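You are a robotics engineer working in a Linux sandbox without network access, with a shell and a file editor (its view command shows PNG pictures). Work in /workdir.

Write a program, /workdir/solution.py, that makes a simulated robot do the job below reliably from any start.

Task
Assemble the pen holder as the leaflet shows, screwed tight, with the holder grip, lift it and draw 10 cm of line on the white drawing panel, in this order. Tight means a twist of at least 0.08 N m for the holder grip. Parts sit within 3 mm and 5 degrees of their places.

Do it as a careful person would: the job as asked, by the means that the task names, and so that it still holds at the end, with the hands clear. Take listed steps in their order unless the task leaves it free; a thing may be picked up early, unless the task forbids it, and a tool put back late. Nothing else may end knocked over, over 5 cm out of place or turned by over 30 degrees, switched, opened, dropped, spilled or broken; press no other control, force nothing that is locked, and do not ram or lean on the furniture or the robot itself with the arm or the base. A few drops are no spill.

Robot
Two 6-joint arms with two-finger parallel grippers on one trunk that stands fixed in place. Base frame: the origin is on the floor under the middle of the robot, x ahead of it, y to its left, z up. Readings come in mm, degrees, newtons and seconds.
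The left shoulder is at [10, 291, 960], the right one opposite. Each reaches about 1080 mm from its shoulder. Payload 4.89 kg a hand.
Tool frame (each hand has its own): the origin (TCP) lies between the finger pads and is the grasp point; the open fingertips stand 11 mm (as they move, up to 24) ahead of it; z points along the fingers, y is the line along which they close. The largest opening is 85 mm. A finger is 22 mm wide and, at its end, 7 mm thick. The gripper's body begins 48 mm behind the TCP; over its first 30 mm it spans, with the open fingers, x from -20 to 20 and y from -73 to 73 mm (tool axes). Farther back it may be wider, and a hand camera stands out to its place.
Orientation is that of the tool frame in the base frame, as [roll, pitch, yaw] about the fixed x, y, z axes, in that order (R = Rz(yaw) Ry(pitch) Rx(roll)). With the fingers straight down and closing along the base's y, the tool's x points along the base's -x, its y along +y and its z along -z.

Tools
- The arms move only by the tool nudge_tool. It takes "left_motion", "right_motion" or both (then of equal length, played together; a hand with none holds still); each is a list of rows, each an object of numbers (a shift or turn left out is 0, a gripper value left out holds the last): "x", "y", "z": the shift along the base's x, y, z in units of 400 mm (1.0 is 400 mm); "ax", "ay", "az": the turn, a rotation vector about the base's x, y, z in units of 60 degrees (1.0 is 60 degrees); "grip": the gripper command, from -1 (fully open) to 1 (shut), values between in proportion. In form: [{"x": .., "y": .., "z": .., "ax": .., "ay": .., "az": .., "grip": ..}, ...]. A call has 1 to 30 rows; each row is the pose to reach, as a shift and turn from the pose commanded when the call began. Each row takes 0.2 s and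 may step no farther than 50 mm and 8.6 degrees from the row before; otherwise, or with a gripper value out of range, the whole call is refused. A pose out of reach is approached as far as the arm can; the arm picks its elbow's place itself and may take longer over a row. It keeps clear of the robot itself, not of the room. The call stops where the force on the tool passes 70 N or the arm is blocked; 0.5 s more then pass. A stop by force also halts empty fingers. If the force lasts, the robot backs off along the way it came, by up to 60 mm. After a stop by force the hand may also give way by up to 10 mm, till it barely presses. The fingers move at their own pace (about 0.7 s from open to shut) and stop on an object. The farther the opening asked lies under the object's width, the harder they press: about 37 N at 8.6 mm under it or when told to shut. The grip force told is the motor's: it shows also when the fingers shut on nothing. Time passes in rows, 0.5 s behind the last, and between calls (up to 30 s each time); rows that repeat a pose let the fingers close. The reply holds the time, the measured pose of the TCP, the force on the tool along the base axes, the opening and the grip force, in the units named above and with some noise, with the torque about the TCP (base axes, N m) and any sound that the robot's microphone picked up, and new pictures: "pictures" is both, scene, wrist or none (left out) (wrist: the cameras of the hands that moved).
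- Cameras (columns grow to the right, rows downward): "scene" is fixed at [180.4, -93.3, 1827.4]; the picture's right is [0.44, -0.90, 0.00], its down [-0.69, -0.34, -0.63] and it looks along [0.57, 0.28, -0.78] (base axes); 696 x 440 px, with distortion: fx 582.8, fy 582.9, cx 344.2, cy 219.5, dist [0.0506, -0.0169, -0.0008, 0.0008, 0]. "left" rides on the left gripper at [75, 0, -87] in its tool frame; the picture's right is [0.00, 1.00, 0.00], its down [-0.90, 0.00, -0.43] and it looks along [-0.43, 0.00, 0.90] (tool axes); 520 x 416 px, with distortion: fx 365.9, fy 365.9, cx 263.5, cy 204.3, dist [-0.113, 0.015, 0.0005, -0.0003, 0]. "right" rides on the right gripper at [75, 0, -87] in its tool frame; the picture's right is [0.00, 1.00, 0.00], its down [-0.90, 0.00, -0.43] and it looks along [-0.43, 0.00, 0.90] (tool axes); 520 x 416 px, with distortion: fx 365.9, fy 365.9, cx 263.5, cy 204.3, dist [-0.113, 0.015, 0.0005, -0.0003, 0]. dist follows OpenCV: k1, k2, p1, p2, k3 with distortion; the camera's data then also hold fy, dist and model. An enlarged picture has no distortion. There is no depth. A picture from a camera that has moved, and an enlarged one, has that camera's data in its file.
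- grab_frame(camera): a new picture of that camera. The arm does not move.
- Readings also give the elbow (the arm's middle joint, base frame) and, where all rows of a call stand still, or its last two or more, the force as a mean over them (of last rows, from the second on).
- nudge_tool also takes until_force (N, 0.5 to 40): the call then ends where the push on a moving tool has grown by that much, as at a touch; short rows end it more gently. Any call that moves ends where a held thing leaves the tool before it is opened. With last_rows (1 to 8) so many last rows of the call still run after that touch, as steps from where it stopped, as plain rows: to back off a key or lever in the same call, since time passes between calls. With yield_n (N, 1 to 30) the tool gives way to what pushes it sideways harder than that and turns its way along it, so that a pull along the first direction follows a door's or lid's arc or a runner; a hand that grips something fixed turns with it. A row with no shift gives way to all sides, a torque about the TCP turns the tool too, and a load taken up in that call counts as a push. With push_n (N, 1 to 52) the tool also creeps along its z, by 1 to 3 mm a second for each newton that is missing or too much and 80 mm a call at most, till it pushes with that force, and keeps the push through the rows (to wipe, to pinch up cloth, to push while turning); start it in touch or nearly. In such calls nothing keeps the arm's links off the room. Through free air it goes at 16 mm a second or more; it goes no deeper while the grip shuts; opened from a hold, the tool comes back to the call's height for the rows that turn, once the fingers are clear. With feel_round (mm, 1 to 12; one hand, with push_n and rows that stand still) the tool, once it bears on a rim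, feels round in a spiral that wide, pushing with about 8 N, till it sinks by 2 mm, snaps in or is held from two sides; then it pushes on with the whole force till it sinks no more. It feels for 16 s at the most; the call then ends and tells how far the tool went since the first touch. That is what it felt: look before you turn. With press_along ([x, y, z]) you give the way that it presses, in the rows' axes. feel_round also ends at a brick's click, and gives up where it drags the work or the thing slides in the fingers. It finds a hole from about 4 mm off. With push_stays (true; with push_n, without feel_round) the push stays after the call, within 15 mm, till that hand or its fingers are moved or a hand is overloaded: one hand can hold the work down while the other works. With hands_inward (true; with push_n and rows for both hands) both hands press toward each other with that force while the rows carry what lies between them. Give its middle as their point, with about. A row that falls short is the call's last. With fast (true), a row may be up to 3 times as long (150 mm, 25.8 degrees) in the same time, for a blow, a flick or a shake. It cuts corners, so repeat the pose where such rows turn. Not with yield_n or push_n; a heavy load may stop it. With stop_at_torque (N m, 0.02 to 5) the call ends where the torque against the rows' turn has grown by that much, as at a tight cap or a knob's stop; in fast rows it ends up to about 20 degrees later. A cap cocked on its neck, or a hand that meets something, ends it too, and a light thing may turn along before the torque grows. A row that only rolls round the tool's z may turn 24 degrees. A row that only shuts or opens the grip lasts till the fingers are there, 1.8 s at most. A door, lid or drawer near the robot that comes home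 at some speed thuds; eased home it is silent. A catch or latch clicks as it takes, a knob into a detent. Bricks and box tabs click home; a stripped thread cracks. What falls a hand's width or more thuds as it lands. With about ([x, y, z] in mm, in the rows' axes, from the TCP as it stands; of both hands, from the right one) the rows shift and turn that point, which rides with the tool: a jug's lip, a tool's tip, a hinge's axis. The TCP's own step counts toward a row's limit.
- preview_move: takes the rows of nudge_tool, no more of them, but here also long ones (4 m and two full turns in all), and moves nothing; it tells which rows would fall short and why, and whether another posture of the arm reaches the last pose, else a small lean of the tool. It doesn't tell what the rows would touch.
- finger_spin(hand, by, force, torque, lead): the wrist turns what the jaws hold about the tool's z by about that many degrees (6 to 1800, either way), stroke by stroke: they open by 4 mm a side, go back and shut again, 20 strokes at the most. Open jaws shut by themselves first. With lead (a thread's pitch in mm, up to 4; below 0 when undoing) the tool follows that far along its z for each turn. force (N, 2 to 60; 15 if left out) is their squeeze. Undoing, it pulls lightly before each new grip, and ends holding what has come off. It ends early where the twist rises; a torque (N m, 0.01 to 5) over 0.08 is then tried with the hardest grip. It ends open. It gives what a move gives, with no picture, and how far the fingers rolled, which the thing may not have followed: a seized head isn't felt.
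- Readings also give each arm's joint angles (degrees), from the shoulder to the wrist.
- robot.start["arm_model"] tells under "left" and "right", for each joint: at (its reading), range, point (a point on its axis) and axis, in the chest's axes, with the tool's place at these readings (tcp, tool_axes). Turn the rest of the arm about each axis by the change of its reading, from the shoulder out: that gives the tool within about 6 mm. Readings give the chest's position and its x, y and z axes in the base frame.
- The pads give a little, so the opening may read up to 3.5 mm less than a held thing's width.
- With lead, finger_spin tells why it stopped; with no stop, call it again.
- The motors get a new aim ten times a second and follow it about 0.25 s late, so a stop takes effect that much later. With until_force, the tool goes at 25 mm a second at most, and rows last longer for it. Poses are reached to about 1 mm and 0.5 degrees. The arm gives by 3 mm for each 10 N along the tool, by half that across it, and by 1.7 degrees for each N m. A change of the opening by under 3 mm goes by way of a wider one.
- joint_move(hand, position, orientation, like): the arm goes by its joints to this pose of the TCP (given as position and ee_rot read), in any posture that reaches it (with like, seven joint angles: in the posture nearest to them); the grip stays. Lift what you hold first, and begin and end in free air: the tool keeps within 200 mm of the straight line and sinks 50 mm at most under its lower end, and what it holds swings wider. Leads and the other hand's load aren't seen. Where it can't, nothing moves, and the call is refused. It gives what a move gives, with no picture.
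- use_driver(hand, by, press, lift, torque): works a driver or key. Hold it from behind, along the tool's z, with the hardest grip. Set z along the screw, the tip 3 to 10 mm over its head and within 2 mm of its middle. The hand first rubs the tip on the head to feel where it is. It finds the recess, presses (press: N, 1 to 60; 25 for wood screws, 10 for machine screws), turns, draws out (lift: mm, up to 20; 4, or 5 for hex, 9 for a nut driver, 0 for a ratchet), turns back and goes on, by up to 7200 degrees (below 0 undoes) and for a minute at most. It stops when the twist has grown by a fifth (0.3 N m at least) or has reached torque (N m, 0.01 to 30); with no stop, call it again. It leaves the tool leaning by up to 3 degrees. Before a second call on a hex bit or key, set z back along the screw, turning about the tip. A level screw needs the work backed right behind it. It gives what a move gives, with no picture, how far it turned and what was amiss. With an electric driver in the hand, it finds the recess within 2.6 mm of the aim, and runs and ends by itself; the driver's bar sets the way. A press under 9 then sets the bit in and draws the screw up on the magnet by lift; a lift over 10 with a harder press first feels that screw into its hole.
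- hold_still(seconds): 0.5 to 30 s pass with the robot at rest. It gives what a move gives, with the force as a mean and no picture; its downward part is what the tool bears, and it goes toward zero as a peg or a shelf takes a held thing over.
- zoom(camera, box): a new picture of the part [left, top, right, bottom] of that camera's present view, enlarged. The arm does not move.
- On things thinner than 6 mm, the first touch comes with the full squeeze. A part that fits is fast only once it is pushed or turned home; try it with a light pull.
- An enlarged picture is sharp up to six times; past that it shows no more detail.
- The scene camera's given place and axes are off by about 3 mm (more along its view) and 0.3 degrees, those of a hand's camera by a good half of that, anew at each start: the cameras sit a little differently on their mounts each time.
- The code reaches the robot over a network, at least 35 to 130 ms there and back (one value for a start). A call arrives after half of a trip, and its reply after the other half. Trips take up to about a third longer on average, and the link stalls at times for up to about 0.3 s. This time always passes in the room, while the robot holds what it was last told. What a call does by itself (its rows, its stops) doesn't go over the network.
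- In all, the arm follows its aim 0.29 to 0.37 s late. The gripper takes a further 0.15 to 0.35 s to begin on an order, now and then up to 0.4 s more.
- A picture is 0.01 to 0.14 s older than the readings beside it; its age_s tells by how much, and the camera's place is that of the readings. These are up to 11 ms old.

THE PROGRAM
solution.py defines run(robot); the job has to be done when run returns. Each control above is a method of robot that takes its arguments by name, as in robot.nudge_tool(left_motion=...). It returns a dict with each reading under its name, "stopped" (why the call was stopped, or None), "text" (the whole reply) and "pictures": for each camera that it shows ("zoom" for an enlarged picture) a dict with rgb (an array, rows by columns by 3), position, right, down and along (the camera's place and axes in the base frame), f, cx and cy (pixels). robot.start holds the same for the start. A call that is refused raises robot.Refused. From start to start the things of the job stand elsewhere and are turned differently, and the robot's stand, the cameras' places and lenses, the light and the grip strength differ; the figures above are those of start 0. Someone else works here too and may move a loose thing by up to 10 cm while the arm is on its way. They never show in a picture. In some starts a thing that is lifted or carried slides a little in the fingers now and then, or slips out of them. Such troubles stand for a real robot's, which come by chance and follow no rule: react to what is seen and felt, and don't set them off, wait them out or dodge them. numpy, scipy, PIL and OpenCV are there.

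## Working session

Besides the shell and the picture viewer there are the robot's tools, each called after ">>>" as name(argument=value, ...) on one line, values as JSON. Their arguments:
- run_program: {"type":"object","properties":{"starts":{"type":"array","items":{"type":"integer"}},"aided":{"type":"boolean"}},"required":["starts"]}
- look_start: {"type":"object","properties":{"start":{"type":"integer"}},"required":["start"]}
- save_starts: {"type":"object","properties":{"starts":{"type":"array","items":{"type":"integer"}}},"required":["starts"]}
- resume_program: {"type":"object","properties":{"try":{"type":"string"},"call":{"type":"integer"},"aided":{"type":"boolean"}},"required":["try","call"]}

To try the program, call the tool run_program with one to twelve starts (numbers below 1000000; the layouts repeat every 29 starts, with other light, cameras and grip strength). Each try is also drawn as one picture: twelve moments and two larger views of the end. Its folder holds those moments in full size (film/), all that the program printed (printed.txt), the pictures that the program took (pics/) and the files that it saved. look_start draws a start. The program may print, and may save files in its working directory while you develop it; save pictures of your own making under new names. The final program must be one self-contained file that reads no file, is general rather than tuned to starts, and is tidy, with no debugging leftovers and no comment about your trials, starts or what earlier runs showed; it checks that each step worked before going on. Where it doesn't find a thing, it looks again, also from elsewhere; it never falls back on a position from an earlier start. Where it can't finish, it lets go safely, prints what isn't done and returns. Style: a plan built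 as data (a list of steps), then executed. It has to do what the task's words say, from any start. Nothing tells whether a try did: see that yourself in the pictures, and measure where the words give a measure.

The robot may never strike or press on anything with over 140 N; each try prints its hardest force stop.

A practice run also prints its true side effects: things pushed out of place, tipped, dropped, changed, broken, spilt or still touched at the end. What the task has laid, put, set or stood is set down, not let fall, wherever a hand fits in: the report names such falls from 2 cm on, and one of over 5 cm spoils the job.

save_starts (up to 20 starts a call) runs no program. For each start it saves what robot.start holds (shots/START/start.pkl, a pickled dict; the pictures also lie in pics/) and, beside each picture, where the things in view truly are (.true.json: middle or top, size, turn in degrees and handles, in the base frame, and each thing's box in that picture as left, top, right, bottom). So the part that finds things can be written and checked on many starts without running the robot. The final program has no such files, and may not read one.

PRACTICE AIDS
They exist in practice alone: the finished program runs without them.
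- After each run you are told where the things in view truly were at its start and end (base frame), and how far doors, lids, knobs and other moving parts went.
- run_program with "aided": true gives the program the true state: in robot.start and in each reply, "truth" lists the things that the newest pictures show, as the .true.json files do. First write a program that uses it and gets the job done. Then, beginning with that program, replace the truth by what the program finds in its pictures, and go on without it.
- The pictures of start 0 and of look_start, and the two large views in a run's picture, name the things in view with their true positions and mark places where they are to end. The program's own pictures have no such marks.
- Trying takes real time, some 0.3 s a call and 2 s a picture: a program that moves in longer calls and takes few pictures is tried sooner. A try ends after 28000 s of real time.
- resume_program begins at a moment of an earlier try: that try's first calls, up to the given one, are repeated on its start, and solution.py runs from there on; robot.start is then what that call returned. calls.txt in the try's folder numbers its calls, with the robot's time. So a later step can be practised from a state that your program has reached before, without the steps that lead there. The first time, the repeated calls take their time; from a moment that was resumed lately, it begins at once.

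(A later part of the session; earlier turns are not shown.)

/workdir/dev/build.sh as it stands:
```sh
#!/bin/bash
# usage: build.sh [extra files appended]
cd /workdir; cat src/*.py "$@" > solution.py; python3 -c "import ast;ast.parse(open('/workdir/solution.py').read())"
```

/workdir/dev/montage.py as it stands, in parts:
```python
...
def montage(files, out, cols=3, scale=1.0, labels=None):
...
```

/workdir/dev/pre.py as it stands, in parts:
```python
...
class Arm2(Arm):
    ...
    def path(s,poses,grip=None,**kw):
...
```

>>> run_program(starts=[0,1,2,3,4,5,6,7,8,9], aided=true)

```text
start 0: the program ran to its end; ended at 34 s after 24 calls; force stops 0; side effects: none; picture: runs/013_start0/film.png
truly, at the start (base frame, mm): felt refill middle [784.0, 6.0, 955.0], turned -89.0 degrees; spacer middle [727.0, -12.0, 910.0], turned 21.0 degrees; brass weight middle [700.0, -20.0, 914.0], turned -95.0 degrees; holder grip middle [721.0, -59.0, 914.0], turned -89.0 degrees; white drawing panel middle [848.0, 418.0, 884.0], turned -90.0 degrees
truly, at the end (base frame, mm): felt refill middle [784.0, 6.0, 955.0], turned -89.0 degrees; spacer middle [727.0, -12.0, 910.0], turned 21.0 degrees; brass weight middle [700.0, -20.0, 914.0], turned -95.0 degrees; holder grip middle [721.0, -59.0, 914.0], turned -89.0 degrees; white drawing panel middle [848.0, 418.0, 884.0], turned -90.0 degrees; pen holder parts board middle [753.0, -26.0, 912.0], turned -89.0 degrees; holder barrel middle [790.0, 180.0, 975.0], turned -90.0 degrees; pen cap middle [780.0, -123.0, 893.0], turned -70.0 degrees; assembly stand middle [790.0, 180.0, 917.0], turned -90.0 degrees; ruler middle [722.0, -228.0, 882.0], turned -88.0 degrees; board eraser middle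 [950.0, -142.0, 894.0], turned -6.0 degrees; drawing frame middle [850.0, 425.0, 883.0], turned -90.0 degrees; circle stencil middle [792.0, -255.0, 881.0], turned -78.0 degrees; loop wand middle [868.0, -243.0, 890.0], turned 90.0 degrees; cube pallet middle [955.0, -262.0, 886.0], turned -90.0 degrees; pen middle [1068.0, -180.0, 961.0], turned -86.0 degrees
truly, parts that move: wavy front clamp lever turns from 0 (shut) to 90 (open) degrees: -0 at the start, -0 to -0 on the way, -0 at the end; wavy rear clamp lever turns from 0 (shut) to 90 (open) degrees: -0 at the start, -0 to -0 on the way, -0 at the end; spiral rear clamp lever turns from 0 (shut) to 90 (open) degrees: -0 at the start, -0 to -0 on the way, -0 at the end; main switch turns from 0 (shut) to 90 (open) degrees: 90 at the start, 90 to 90 on the way, 90 at the end; wand switch slides from 0 (shut) to 8 (open) mm: 0 at the start, 0 to 0 on the way, 0 at the end
26 0.0 [33, 31, 28, 26]
21 0.0 [28, 20, 21]
17 0.0 [15, 17]
37 0.0 [37]
22 0.0 [29, 22]
28 10.5 [21, 20, 20, 19, 18, 18, 18, 17, 17, 17, 17, 17, 18, 18, 18, 19, 19, 20, 21, 21, 22, 23, 24, 26, 27, 28, 29, 31, 32, 34, 36, 37, 39, 41, 43, 45, 47, 49, 51, 53, 51, 28]

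start 1: the program ran to its end; ended at 44 s after 25 calls; force stops 0; side effects: none; picture: runs/013_start1/film.png
truly, at the start (base frame, mm): felt refill middle [868.0, -164.0, 955.0], turned -90.0 degrees; spacer middle [868.0, -228.0, 910.0], turned -90.0 degrees; brass weight middle [787.0, -146.0, 914.0], turned 144.0 degrees; holder grip middle [804.0, -228.0, 914.0], turned -90.0 degrees; white drawing panel middle [848.0, 217.0, 884.0], turned -90.0 degrees; ruler middle [722.0, -428.0, 882.0], turned -88.0 degrees; pen cap middle [780.0, -323.0, 893.0], turned -70.0 degrees
truly, at the end (base frame, mm): felt refill middle [868.0, -164.0, 955.0], turned -90.0 degrees; spacer middle [868.0, -228.0, 910.0], turned -90.0 degrees; brass weight middle [787.0, -146.0, 914.0], turned 144.0 degrees; holder grip middle [804.0, -228.0, 914.0], turned -90.0 degrees; white drawing panel middle [848.0, 217.0, 884.0], turned -90.0 degrees; pen holder parts board middle [836.0, -196.0, 912.0], turned -90.0 degrees; holder barrel middle [790.0, -20.0, 975.0], turned -90.0 degrees; pen cap middle [780.0, -323.0, 893.0], turned -70.0 degrees; assembly stand middle [790.0, -20.0, 917.0], turned -90.0 degrees; board eraser middle [950.0, -342.0, 894.0], turned -6.0 degrees; drawing frame middle [850.0, 225.0, 883.0], turned -90.0 degrees; ruler middle [722.0, -428.0, 882.0], turned -88.0 degrees; pen middle [1068.0, -380.0, 961.0], turned -86.0 degrees; circle stencil middle [792.0, -455.0, 881.0], turned -78.0 degrees; loop wand middle [868.0, -444.0, 890.0], turned 90.0 degrees; worn pen middle [1068.0, -422.0, 961.0], turned -96.0 degrees
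truly, parts that move: wavy front clamp lever turns from 0 (shut) to 90 (open) degrees: -0 at the start, -0 to -0 on the way, -0 at the end; wavy rear clamp lever turns from 0 (shut) to 90 (open) degrees: -0 at the start, -0 to -0 on the way, -0 at the end; spiral front clamp lever turns from 0 (shut) to 90 (open) degrees: -0 at the start, -0 to -0 on the way, -0 at the end; spiral rear clamp lever turns from 0 (shut) to 90 (open) degrees: -0 at the start, -0 to -0 on the way, -0 at the end; wand switch slides from 0 (shut) to 8 (open) mm: 0 at the start, 0 to 0 on the way, 0 at the end
26 0.0 [36, 31, 26]
36 0.0 [35, 44, 36]
28 10.5 [36, 36, 36, 36, 36, 36, 36, 36, 37, 37, 37, 38, 38, 39, 39, 40, 40, 41, 42, 43, 44, 45, 46, 47, 48, 49, 50, 51, 52, 54, 55, 57, 58, 59, 61, 63, 64, 66, 67, 51, 28]
44 0.0 [51, 71, 71, 71, 71, 71, 71, 71, 71, 71, 71, 71, 71, 71, 72, 72, 72, 72, 72, 73, 73, 73, 73, 74, 74, 74, 74, 75, 75, 75, 76, 76, 76, 77, 77, 78, 78, 78, 79, 68, 44]
37 0.0 [44, 45, 37]
40 0.0 [33, 35, 40]

start 2: the program ran to its end; ended at 26 s after 23 calls; force stops 0; side effects: none; picture: runs/013_start2/film.png
truly, at the start (base frame, mm): felt refill middle [745.0, -142.0, 955.0], turned -100.0 degrees; spacer middle [734.0, -205.0, 910.0], turned -100.0 degrees; brass weight middle [666.0, -159.0, 914.0], turned 173.0 degrees; holder grip middle [671.0, -194.0, 914.0], turned -100.0 degrees; white drawing panel middle [798.0, 268.0, 884.0], turned -90.0 degrees; ruler middle [672.0, -378.0, 882.0], turned -88.0 degrees; pen cap middle [730.0, -273.0, 893.0], turned -70.0 degrees
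truly, at the end (base frame, mm): felt refill middle [745.0, -142.0, 955.0], turned -100.0 degrees; spacer middle [734.0, -205.0, 910.0], turned -100.0 degrees; brass weight middle [666.0, -159.0, 914.0], turned 173.0 degrees; holder grip middle [671.0, -194.0, 914.0], turned -100.0 degrees; white drawing panel middle [798.0, 268.0, 884.0], turned -90.0 degrees; pen holder parts board middle [708.0, -168.0, 912.0], turned -100.0 degrees; holder barrel middle [740.0, 30.0, 975.0], turned -90.0 degrees; pen cap middle [730.0, -273.0, 893.0], turned -70.0 degrees; assembly stand middle [740.0, 30.0, 917.0], turned -90.0 degrees; ruler middle [672.0, -378.0, 882.0], turned -88.0 degrees; board eraser middle [900.0, -292.0, 894.0], turned -6.0 degrees; drawing frame middle [800.0, 275.0, 883.0], turned -90.0 degrees; circle stencil middle [742.0, -405.0, 881.0], turned -78.0 degrees; loop wand middle [818.0, -393.0, 890.0], turned 90.0 degrees; cube pallet middle [905.0, -412.0, 886.0], turned -90.0 degrees; pen middle [1018.0, -330.0, 961.0], turned -86.0 degrees
truly, parts that move: wavy front clamp lever turns from 0 (shut) to 90 (open) degrees: -0 at the start, -0 to -0 on the way, -0 at the end; wavy rear clamp lever turns from 0 (shut) to 90 (open) degrees: -0 at the start, -0 to -0 on the way, -0 at the end; spiral front clamp lever turns from 0 (shut) to 90 (open) degrees: -0 at the start, -0 to -0 on the way, -0 at the end; spiral rear clamp lever turns from 0 (shut) to 90 (open) degrees: -0 at the start, -0 to -0 on the way, -0 at the end; main switch turns from 0 (shut) to 90 (open) degrees: 90 at the start, 90 to 90 on the way, 90 at the end; wand switch slides from 0 (shut) to 8 (open) mm: 0 at the start, 0 to 0 on the way, 0 at the end
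30 0.0 [39, 36, 33, 30]
65 0.0 [42, 54, 65]
24 0.0 [49, 24]
54 0.0 [44, 53, 54]
55 0.0 [55]
32 0.0 [52, 42, 32]

start 3: the program ran to its end; ended at 51 s after 26 calls; force stops 0; side effects: none; picture: runs/013_start3/film.png
truly, at the start (base frame, mm): felt refill middle [874.0, -100.0, 955.0], turned -128.0 degrees; spacer middle [834.0, -150.0, 910.0], turned -128.0 degrees; brass weight middle [819.0, -23.0, 914.0], turned 0.0 degrees; holder grip middle [758.0, -108.0, 914.0], turned -103.0 degrees; white drawing panel middle [898.0, 318.0, 884.0], turned -90.0 degrees
truly, at the end (base frame, mm): felt refill middle [874.0, -100.0, 955.0], turned -128.0 degrees; spacer middle [834.0, -150.0, 910.0], turned -128.0 degrees; brass weight middle [819.0, -23.0, 914.0], turned 0.0 degrees; holder grip middle [758.0, -108.0, 914.0], turned -103.0 degrees; white drawing panel middle [898.0, 318.0, 884.0], turned -90.0 degrees; pen holder parts board middle [829.0, -105.0, 912.0], turned -128.0 degrees; holder barrel middle [840.0, 80.0, 975.0], turned -90.0 degrees; pen cap middle [830.0, -223.0, 893.0], turned -70.0 degrees; assembly stand middle [840.0, 80.0, 917.0], turned -90.0 degrees; board eraser middle [1000.0, -242.0, 894.0], turned -6.0 degrees; ruler middle [772.0, -328.0, 882.0], turned -88.0 degrees; drawing frame middle [900.0, 325.0, 883.0], turned -90.0 degrees; circle stencil middle [842.0, -355.0, 881.0], turned -78.0 degrees; loop wand middle [918.0, -343.0, 890.0], turned 90.0 degrees; cube pallet middle [1005.0, -362.0, 886.0], turned -90.0 degrees; cube middle [1026.0, -362.0, 897.0], turned -91.0 degrees
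truly, parts that move: wavy front clamp lever turns from 0 (shut) to 90 (open) degrees: -0 at the start, -0 to -0 on the way, -0 at the end; wavy rear clamp lever turns from 0 (shut) to 90 (open) degrees: -0 at the start, -0 to -0 on the way, -0 at the end; spiral front clamp lever turns from 0 (shut) to 90 (open) degrees: -0 at the start, -0 to -0 on the way, -0 at the end; spiral rear clamp lever turns from 0 (shut) to 90 (open) degrees: -0 at the start, -0 to -0 on the way, -0 at the end; main switch turns from 0 (shut) to 90 (open) degrees: 90 at the start, 90 to 90 on the way, 90 at the end; wand switch slides from 0 (shut) to 8 (open) mm: 0 at the start, 0 to 0 on the way, 0 at the end
26 0.0 [33, 31, 28, 26]
51 0.0 [35, 44, 51]
28 10.5 [51, 50, 50, 50, 49, 49, 49, 49, 48, 48, 48, 48, 48, 48, 48, 48, 48, 48, 48, 49, 49, 49, 49, 50, 50, 50, 51, 51, 52, 52, 53, 53, 54, 54, 55, 56, 56, 57, 58, 51, 28]
40 0.0 [51, 60, 60, 61, 61, 61, 61, 62, 62, 62, 62, 63, 63, 63, 63, 64, 64, 64, 64, 65, 65, 65, 65, 65, 66, 66, 66, 66, 67, 67, 67, 67, 68, 68, 68, 68, 69, 69, 69, 63, 40]
45 0.0 [41, 43, 45]
29 10.5 [68, 73, 72, 71, 70, 69, 68, 67, 67, 66, 65, 65, 64, 63, 63, 63, 62, 62, 62, 62, 62, 62, 62, 62, 62, 62, 63, 63, 63, 64, 64, 65, 66, 66, 67, 68, 69, 70, 71, 72, 52, 29]

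start 4: the program ran to its end; ended at 25 s after 23 calls; force stops 0; side effects: none; picture: runs/013_start4/film.png
truly, at the start (base frame, mm): felt refill middle [807.0, -165.0, 955.0], turned -113.0 degrees; spacer middle [782.0, -224.0, 910.0], turned -113.0 degrees; brass weight middle [751.0, -170.0, 914.0], turned 169.0 degrees; holder grip middle [723.0, -200.0, 914.0], turned -113.0 degrees; white drawing panel middle [798.0, 218.0, 884.0], turned -90.0 degrees; ruler middle [672.0, -428.0, 882.0], turned -88.0 degrees; circle stencil middle [742.0, -455.0, 881.0], turned -78.0 degrees; pen cap middle [730.0, -323.0, 893.0], turned -70.0 degrees; wand switch middle [818.0, -477.0, 903.0], slid to 0.0 (shut 0.0, open 8.0); loop wand middle [818.0, -443.0, 890.0], turned 90.0 degrees
truly, at the end (base frame, mm): felt refill middle [807.0, -165.0, 955.0], turned -113.0 degrees; spacer middle [782.0, -224.0, 910.0], turned -113.0 degrees; brass weight middle [751.0, -170.0, 914.0], turned 169.0 degrees; holder grip middle [723.0, -200.0, 914.0], turned -113.0 degrees; white drawing panel middle [798.0, 218.0, 884.0], turned -90.0 degrees; pen holder parts board middle [765.0, -182.0, 912.0], turned -113.0 degrees; holder barrel middle [740.0, -20.0, 975.0], turned -90.0 degrees; pen cap middle [730.0, -323.0, 893.0], turned -70.0 degrees; assembly stand middle [740.0, -20.0, 917.0], turned -90.0 degrees; board eraser middle [900.0, -342.0, 894.0], turned -6.0 degrees; drawing frame middle [800.0, 225.0, 883.0], turned -90.0 degrees; ruler middle [672.0, -428.0, 882.0], turned -88.0 degrees; circle stencil middle [742.0, -455.0, 881.0], turned -78.0 degrees; pen middle [1018.0, -380.0, 961.0], turned -86.0 degrees; loop wand middle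 [818.0, -443.0, 890.0], turned 90.0 degrees; worn pen middle [1018.0, -422.0, 961.0], turned -96.0 degrees
truly, parts that move: wand switch slides from 0 (shut) to 8 (open) mm: 0 at the start, 0 to 0 on the way, 0 at the end; wavy front clamp lever turns from 0 (shut) to 90 (open) degrees: -0 at the start, -0 to -0 on the way, -0 at the end; wavy rear clamp lever turns from 0 (shut) to 90 (open) degrees: -0 at the start, -0 to -0 on the way, -0 at the end; spiral front clamp lever turns from 0 (shut) to 90 (open) degrees: -0 at the start, -0 to -0 on the way, -0 at the end; spiral rear clamp lever turns from 0 (shut) to 90 (open) degrees: -0 at the start, -0 to -0 on the way, -0 at the end
28 0.0 [38, 33, 28]
52 0.0 [39, 49, 52]
19 0.0 [34, 19]
47 0.0 [39, 47]
51 0.0 [49, 51]
41 0.0 [48, 42, 41]

start 5: the program ran to its end; ended at 34 s after 24 calls; force stops 0; side effects: none; picture: runs/013_start5/film.png
truly, at the start (base frame, mm): felt refill middle [893.0, -133.0, 955.0], turned -97.0 degrees; spacer middle [886.0, -197.0, 910.0], turned -97.0 degrees; brass weight middle [895.0, -159.0, 914.0], turned -95.0 degrees; holder grip middle [822.0, -189.0, 914.0], turned -97.0 degrees; white drawing panel middle [848.0, 268.0, 884.0], turned -90.0 degrees
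truly, at the end (base frame, mm): felt refill middle [893.0, -133.0, 955.0], turned -97.0 degrees; spacer middle [886.0, -197.0, 910.0], turned -97.0 degrees; brass weight middle [895.0, -159.0, 914.0], turned -95.0 degrees; holder grip middle [822.0, -189.0, 914.0], turned -97.0 degrees; white drawing panel middle [848.0, 268.0, 884.0], turned -90.0 degrees; pen holder parts board middle [857.0, -161.0, 912.0], turned -97.0 degrees; holder barrel middle [790.0, 30.0, 975.0], turned -90.0 degrees; pen cap middle [780.0, -273.0, 893.0], turned -70.0 degrees; assembly stand middle [790.0, 30.0, 917.0], turned -90.0 degrees; board eraser middle [950.0, -292.0, 894.0], turned -6.0 degrees; drawing frame middle [850.0, 275.0, 883.0], turned -90.0 degrees; pen middle [1068.0, -330.0, 961.0], turned -86.0 degrees; ruler middle [722.0, -378.0, 882.0], turned -88.0 degrees; circle stencil middle [792.0, -405.0, 881.0], turned -78.0 degrees; worn pen middle [1068.0, -372.0, 961.0], turned -96.0 degrees; loop wand middle [868.0, -393.0, 890.0], turned 90.0 degrees
truly, parts that move: wavy front clamp lever turns from 0 (shut) to 90 (open) degrees: -0 at the start, -0 to -0 on the way, -0 at the end; wavy rear clamp lever turns from 0 (shut) to 90 (open) degrees: -0 at the start, -0 to -0 on the way, -0 at the end; spiral front clamp lever turns from 0 (shut) to 90 (open) degrees: -0 at the start, -0 to -0 on the way, -0 at the end; spiral rear clamp lever turns from 0 (shut) to 90 (open) degrees: -0 at the start, -0 to -0 on the way, -0 at the end; wand switch slides from 0 (shut) to 8 (open) mm: 0 at the start, 0 to 0 on the way, 0 at the end
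25 0.0 [36, 32, 28, 25]
20 10.5 [49, 57, 56, 56, 56, 55, 55, 55, 55, 54, 54, 54, 54, 54, 53, 53, 53, 53, 53, 52, 52, 52, 52, 52, 51, 51, 51, 51, 51, 51, 51, 50, 50, 50, 50, 50, 50, 50, 50, 50, 43, 20]
29 10.5 [24, 29]
29 10.5 [29]
27 10.5 [28, 27]
29 10.5 [28, 29, 29]

start 6: the program ran to its end; ended at 24 s after 23 calls; force stops 0; side effects: none; picture: runs/013_start6/film.png
truly, at the start (base frame, mm): felt refill middle [649.0, -83.0, 955.0], turned -87.0 degrees; spacer middle [652.0, -146.0, 910.0], turned -87.0 degrees; brass weight middle [646.0, -110.0, 914.0], turned -56.0 degrees; holder grip middle [588.0, -150.0, 914.0], turned -87.0 degrees; white drawing panel middle [748.0, 267.0, 884.0], turned -90.0 degrees; holder barrel middle [690.0, 30.0, 975.0], turned -90.0 degrees; assembly stand middle [690.0, 30.0, 917.0], turned -90.0 degrees; pen holder parts board middle [618.0, -116.0, 912.0], turned -87.0 degrees
truly, at the end (base frame, mm): felt refill middle [649.0, -83.0, 955.0], turned -87.0 degrees; spacer middle [652.0, -146.0, 910.0], turned -87.0 degrees; brass weight middle [646.0, -110.0, 914.0], turned -56.0 degrees; holder grip middle [588.0, -150.0, 914.0], turned -87.0 degrees; white drawing panel middle [748.0, 267.0, 884.0], turned -90.0 degrees; pen holder parts board middle [618.0, -116.0, 912.0], turned -87.0 degrees; holder barrel middle [690.0, 30.0, 975.0], turned -90.0 degrees; assembly stand middle [690.0, 30.0, 917.0], turned -90.0 degrees; pen cap middle [680.0, -273.0, 893.0], turned -70.0 degrees; drawing frame middle [750.0, 275.0, 883.0], turned -90.0 degrees; ruler middle [622.0, -378.0, 882.0], turned -88.0 degrees; board eraser middle [850.0, -292.0, 894.0], turned -6.0 degrees; pen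 middle [759.0, 367.0, 894.0], turned 107.0 degrees; wavy front clamp lever middle [641.0, 465.0, 894.0], turned to -0.0 degrees (shut 0.0, open 90.0); loop wand middle [768.0, -394.0, 890.0], turned 90.0 degrees; wavy contour stand middle [669.0, 496.0, 1019.0], turned -135.0 degrees
truly, parts that move: wavy front clamp lever turns from 0 (shut) to 90 (open) degrees: -0 at the start, -0 to -0 on the way, -0 at the end; wavy rear clamp lever turns from 0 (shut) to 90 (open) degrees: -0 at the start, -0 to -0 on the way, -0 at the end; spiral front clamp lever turns from 0 (shut) to 90 (open) degrees: -0 at the start, -0 to -0 on the way, -0 at the end; spiral rear clamp lever turns from 0 (shut) to 90 (open) degrees: -0 at the start, -0 to -0 on the way, -0 at the end
34 0.0 [42, 39, 36, 34]
74 0.0 [47, 61, 74]
51 0.0 [65, 51]
54 0.0 [54]
62 0.0 [58, 62]
52 0.0 [59, 56, 52]

start 7: the program ran to its end; ended at 49 s after 26 calls; force stops 0; side effects: none; picture: runs/013_start7/film.png
truly, at the start (base frame, mm): felt refill middle [801.0, -58.0, 955.0], turned -103.0 degrees; spacer middle [786.0, -121.0, 910.0], turned -103.0 degrees; brass weight middle [738.0, -44.0, 914.0], turned -103.0 degrees; holder grip middle [724.0, -106.0, 914.0], turned -103.0 degrees; white drawing panel middle [748.0, 318.0, 884.0], turned -90.0 degrees; holder barrel middle [690.0, 80.0, 975.0], turned -90.0 degrees; assembly stand middle [690.0, 80.0, 917.0], turned -90.0 degrees
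truly, at the end (base frame, mm): felt refill middle [801.0, -58.0, 955.0], turned -103.0 degrees; spacer middle [786.0, -121.0, 910.0], turned -103.0 degrees; brass weight middle [738.0, -44.0, 914.0], turned -103.0 degrees; holder grip middle [724.0, -106.0, 914.0], turned -103.0 degrees; white drawing panel middle [748.0, 318.0, 884.0], turned -90.0 degrees; pen holder parts board middle [762.0, -82.0, 912.0], turned -103.0 degrees; holder barrel middle [690.0, 80.0, 975.0], turned -90.0 degrees; assembly stand middle [690.0, 80.0, 917.0], turned -90.0 degrees; pen cap middle [680.0, -223.0, 893.0], turned -70.0 degrees; board eraser middle [850.0, -242.0, 894.0], turned -6.0 degrees; drawing frame middle [750.0, 325.0, 883.0], turned -90.0 degrees; pen middle [968.0, -280.0, 961.0], turned -86.0 degrees; leaflet middle [1067.0, 62.0, 1013.0], turned -108.0 degrees; worn pen middle [968.0, -322.0, 961.0], turned -96.0 degrees; ruler middle [622.0, -328.0, 882.0], turned -88.0 degrees; circle stencil middle [692.0, -355.0, 881.0], turned -78.0 degrees
truly, parts that move: wavy front clamp lever turns from 0 (shut) to 90 (open) degrees: -0 at the start, -0 to -0 on the way, -0 at the end; wavy rear clamp lever turns from 0 (shut) to 90 (open) degrees: -0 at the start, -0 to -0 on the way, -0 at the end; spiral front clamp lever turns from 0 (shut) to 90 (open) degrees: -0 at the start, -0 to -0 on the way, -0 at the end; spiral rear clamp lever turns from 0 (shut) to 90 (open) degrees: -0 at the start, -0 to -0 on the way, -0 at the end; main switch turns from 0 (shut) to 90 (open) degrees: 90 at the start, 90 to 90 on the way, 90 at the end; wand switch slides from 0 (shut) to 8 (open) mm: 0 at the start, 0 to 0 on the way, 0 at the end
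27 0.0 [37, 32, 27]
61 15.0 [50, 52, 52, 53, 53, 53, 53, 53, 54, 54, 54, 54, 55, 55, 55, 55, 56, 56, 56, 56, 57, 57, 57, 57, 58, 58, 58, 58, 59, 59, 59, 59, 60, 60, 60, 60, 61, 61, 61, 61]
27 10.5 [47, 27]
23 0.0 [37, 37, 37, 37, 37, 36, 36, 36, 35, 35, 34, 34, 33, 33, 33, 32, 32, 31, 31, 30, 30, 30, 29, 29, 28, 28, 28, 27, 27, 27, 26, 26, 26, 25, 25, 24, 24, 24, 24, 23, 23]
25 10.5 [24, 24, 25, 26, 26, 27, 28, 29, 29, 30, 31, 32, 32, 33, 34, 35, 35, 36, 37, 38, 39, 39, 40, 41, 42, 43, 43, 44, 45, 46, 47, 47, 48, 49, 50, 51, 52, 52, 53, 49, 25]
28 10.5 [26, 27, 28]

start 8: the program ran to its end; ended at 25 s after 23 calls; force stops 0; side effects: none; picture: runs/013_start8/film.png
truly, at the start (base frame, mm): felt refill middle [745.0, -79.0, 955.0], turned -103.0 degrees; spacer middle [730.0, -142.0, 910.0], turned -103.0 degrees; brass weight middle [720.0, -107.0, 914.0], turned -89.0 degrees; holder grip middle [668.0, -127.0, 914.0], turned -103.0 degrees; white drawing panel middle [848.0, 317.0, 884.0], turned -90.0 degrees
truly, at the end (base frame, mm): felt refill middle [745.0, -79.0, 955.0], turned -103.0 degrees; spacer middle [730.0, -142.0, 910.0], turned -103.0 degrees; brass weight middle [720.0, -107.0, 914.0], turned -89.0 degrees; holder grip middle [668.0, -127.0, 914.0], turned -103.0 degrees; white drawing panel middle [848.0, 317.0, 884.0], turned -90.0 degrees; pen holder parts board middle [706.0, -103.0, 912.0], turned -103.0 degrees; holder barrel middle [790.0, 80.0, 975.0], turned -90.0 degrees; pen cap middle [780.0, -223.0, 893.0], turned -70.0 degrees; assembly stand middle [790.0, 80.0, 917.0], turned -90.0 degrees; ruler middle [722.0, -328.0, 882.0], turned -88.0 degrees; drawing frame middle [850.0, 325.0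, 883.0], turned -90.0 degrees; circle stencil middle [792.0, -355.0, 881.0], turned -78.0 degrees; board eraser middle [950.0, -242.0, 894.0], turned -6.0 degrees; wand switch middle [868.0, -377.0, 903.0], slid to 0.0 (shut 0.0, open 8.0); loop wand middle [868.0, -344.0, 890.0], turned 90.0 degrees; pen middle [859.0, 417.0, 894.0], turned 107.0 degrees
truly, parts that move: wavy front clamp lever turns from 0 (shut) to 90 (open) degrees: -0 at the start, -0 to -0 on the way, -0 at the end; wavy rear clamp lever turns from 0 (shut) to 90 (open) degrees: -0 at the start, -0 to -0 on the way, -0 at the end; spiral front clamp lever turns from 0 (shut) to 90 (open) degrees: -0 at the start, -0 to -0 on the way, -0 at the end; spiral rear clamp lever turns from 0 (shut) to 90 (open) degrees: -0 at the start, -0 to -0 on the way, -0 at the end; main switch turns from 0 (shut) to 90 (open) degrees: 90 at the start, 90 to 90 on the way, 90 at the end; light knob turns from 0 (shut) to 90 (open) degrees: 90 at the start, 90 to 90 on the way, 90 at the end; wand switch slides from 0 (shut) to 8 (open) mm: 0 at the start, 0 to 0 on the way, 0 at the end
29 0.0 [36, 34, 33, 31, 29]
62 0.0 [40, 51, 62]
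49 0.0 [55, 49]
48 0.0 [48]
53 0.0 [50, 53]
45 0.0 [50, 48, 45]

start 9: the program ran to its end; ended at 34 s after 24 calls; force stops 0; side effects: none; picture: runs/013_start9/film.png
truly, at the start (base frame, mm): felt refill middle [707.0, -47.0, 955.0], turned -121.0 degrees; spacer middle [674.0, -102.0, 910.0], turned -121.0 degrees; brass weight middle [647.0, 9.0, 914.0], turned -167.0 degrees; holder grip middle [619.0, -69.0, 914.0], turned -121.0 degrees; white drawing panel middle [798.0, 368.0, 884.0], turned -90.0 degrees; pen holder parts board middle [663.0, -58.0, 912.0], turned -121.0 degrees; ruler middle [672.0, -278.0, 882.0], turned -88.0 degrees; pen cap middle [730.0, -173.0, 893.0], turned -70.0 degrees
truly, at the end (base frame, mm): felt refill middle [707.0, -47.0, 955.0], turned -121.0 degrees; spacer middle [674.0, -102.0, 910.0], turned -121.0 degrees; brass weight middle [647.0, 9.0, 914.0], turned -167.0 degrees; holder grip middle [619.0, -69.0, 914.0], turned -121.0 degrees; white drawing panel middle [798.0, 368.0, 884.0], turned -90.0 degrees; pen holder parts board middle [663.0, -58.0, 912.0], turned -121.0 degrees; holder barrel middle [740.0, 130.0, 975.0], turned -90.0 degrees; pen cap middle [730.0, -173.0, 893.0], turned -70.0 degrees; assembly stand middle [740.0, 130.0, 917.0], turned -90.0 degrees; ruler middle [672.0, -278.0, 882.0], turned -88.0 degrees; drawing frame middle [800.0, 375.0, 883.0], turned -90.0 degrees; circle stencil middle [742.0, -305.0, 881.0], turned -78.0 degrees; board eraser middle [900.0, -192.0, 894.0], turned -6.0 degrees; wand switch middle [818.0, -327.0, 903.0], slid to 0.0 (shut 0.0, open 8.0); loop wand middle [818.0, -293.0, 890.0], turned 90.0 degrees; pen middle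 [809.0, 467.0, 894.0], turned 107.0 degrees
truly, parts that move: wavy front clamp lever turns from 0 (shut) to 90 (open) degrees: -0 at the start, -0 to -0 on the way, -0 at the end; wavy rear clamp lever turns from 0 (shut) to 90 (open) degrees: -0 at the start, -0 to -0 on the way, -0 at the end; spiral front clamp lever turns from 0 (shut) to 90 (open) degrees: -0 at the start, -0 to -0 on the way, -0 at the end; spiral rear clamp lever turns from 0 (shut) to 90 (open) degrees: -0 at the start, -0 to -0 on the way, -0 at the end; main switch turns from 0 (shut) to 90 (open) degrees: 90 at the start, 90 to 90 on the way, 90 at the end; light knob turns from 0 (shut) to 90 (open) degrees: 90 at the start, 90 to 90 on the way, 90 at the end; wand switch slides from 0 (shut) to 8 (open) mm: 0 at the start, 0 to 0 on the way, 0 at the end
30 0.0 [37, 35, 33, 32, 30]
64 0.0 [41, 53, 64]
32 0.0 [48, 32]
48 0.0 [38, 48, 48]
54 0.0 [50, 52, 54]
26 10.5 [73, 72, 71, 70, 69, 68, 68, 67, 66, 66, 65, 64, 64, 64, 63, 63, 63, 62, 62, 62, 62, 62, 62, 62, 62, 62, 63, 63, 63, 64, 64, 65, 65, 66, 66, 67, 68, 68, 69, 70, 48, 26]
```

```bash
cd /workdir && sed -i '/print(round(margin/d' dev/collect.py && dev/build.sh dev/collect.py && cat > dev/data.py <<'E'
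import pickle,glob,cv2,numpy as np
def load(s):
    f=sorted(glob.glob(f'/workdir/runs/01[34]_start{s}/data.pkl'))[-1]
    D=pickle.load(open(f,'rb'))
    for k,d in D.items():
        if k in('b','T'): continue
        d['pic']['rgb']=cv2.imdecode(np.frombuffer(d['pic']['rgb'],np.uint8),1)
    return D
STARTS=sorted(int(f.split('_start')[1].split('/')[0]) for f in glob.glob('/workdir/runs/01[34]_start*/data.pkl'))
E
python3 - <<'E'
import sys; sys.path.insert(0,'/workdir/dev')
from data import *; from montage import montage
ims=[];lab=[]
for s in (3,5):
    D=load(s)
    for k,d in D.items():
        if k in('b','T'): continue
        ims.append(d['pic']['rgb'][...,::-1]); lab.append(f'{s} {k}')
        if s==3: print(k,d['pic']['rgb'].shape,d['pic']['f'],d['pic']['cx'],d['pic']['cy'])
montage(ims,'/tmp/m1.png',5,0.75,lab)
E
```

```text
survey_left (417, 520, 3) 329.2 263.6 204.9
survey_right (417, 520, 3) 329.2 263.6 204.9
panel_z (417, 520, 3) 440.7 261.7 268.3
side (417, 520, 3) 1087.4 259.9 195.9
top0 (417, 520, 3) 1086.0 253.6 214.1
board_z0 (417, 520, 3) 543.4 105.2 177.8
board_z1 (417, 520, 3) 550.6 295.0 320.3
hover_spacer (417, 520, 3) 1453.6 310.2 185.8
hover_weight (417, 520, 3) 1454.6 233.7 201.8
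hover_grip (417, 520, 3) 1454.6 245.7 201.8
hover_refill (417, 520, 3) 1453.6 314.2 217.8
```

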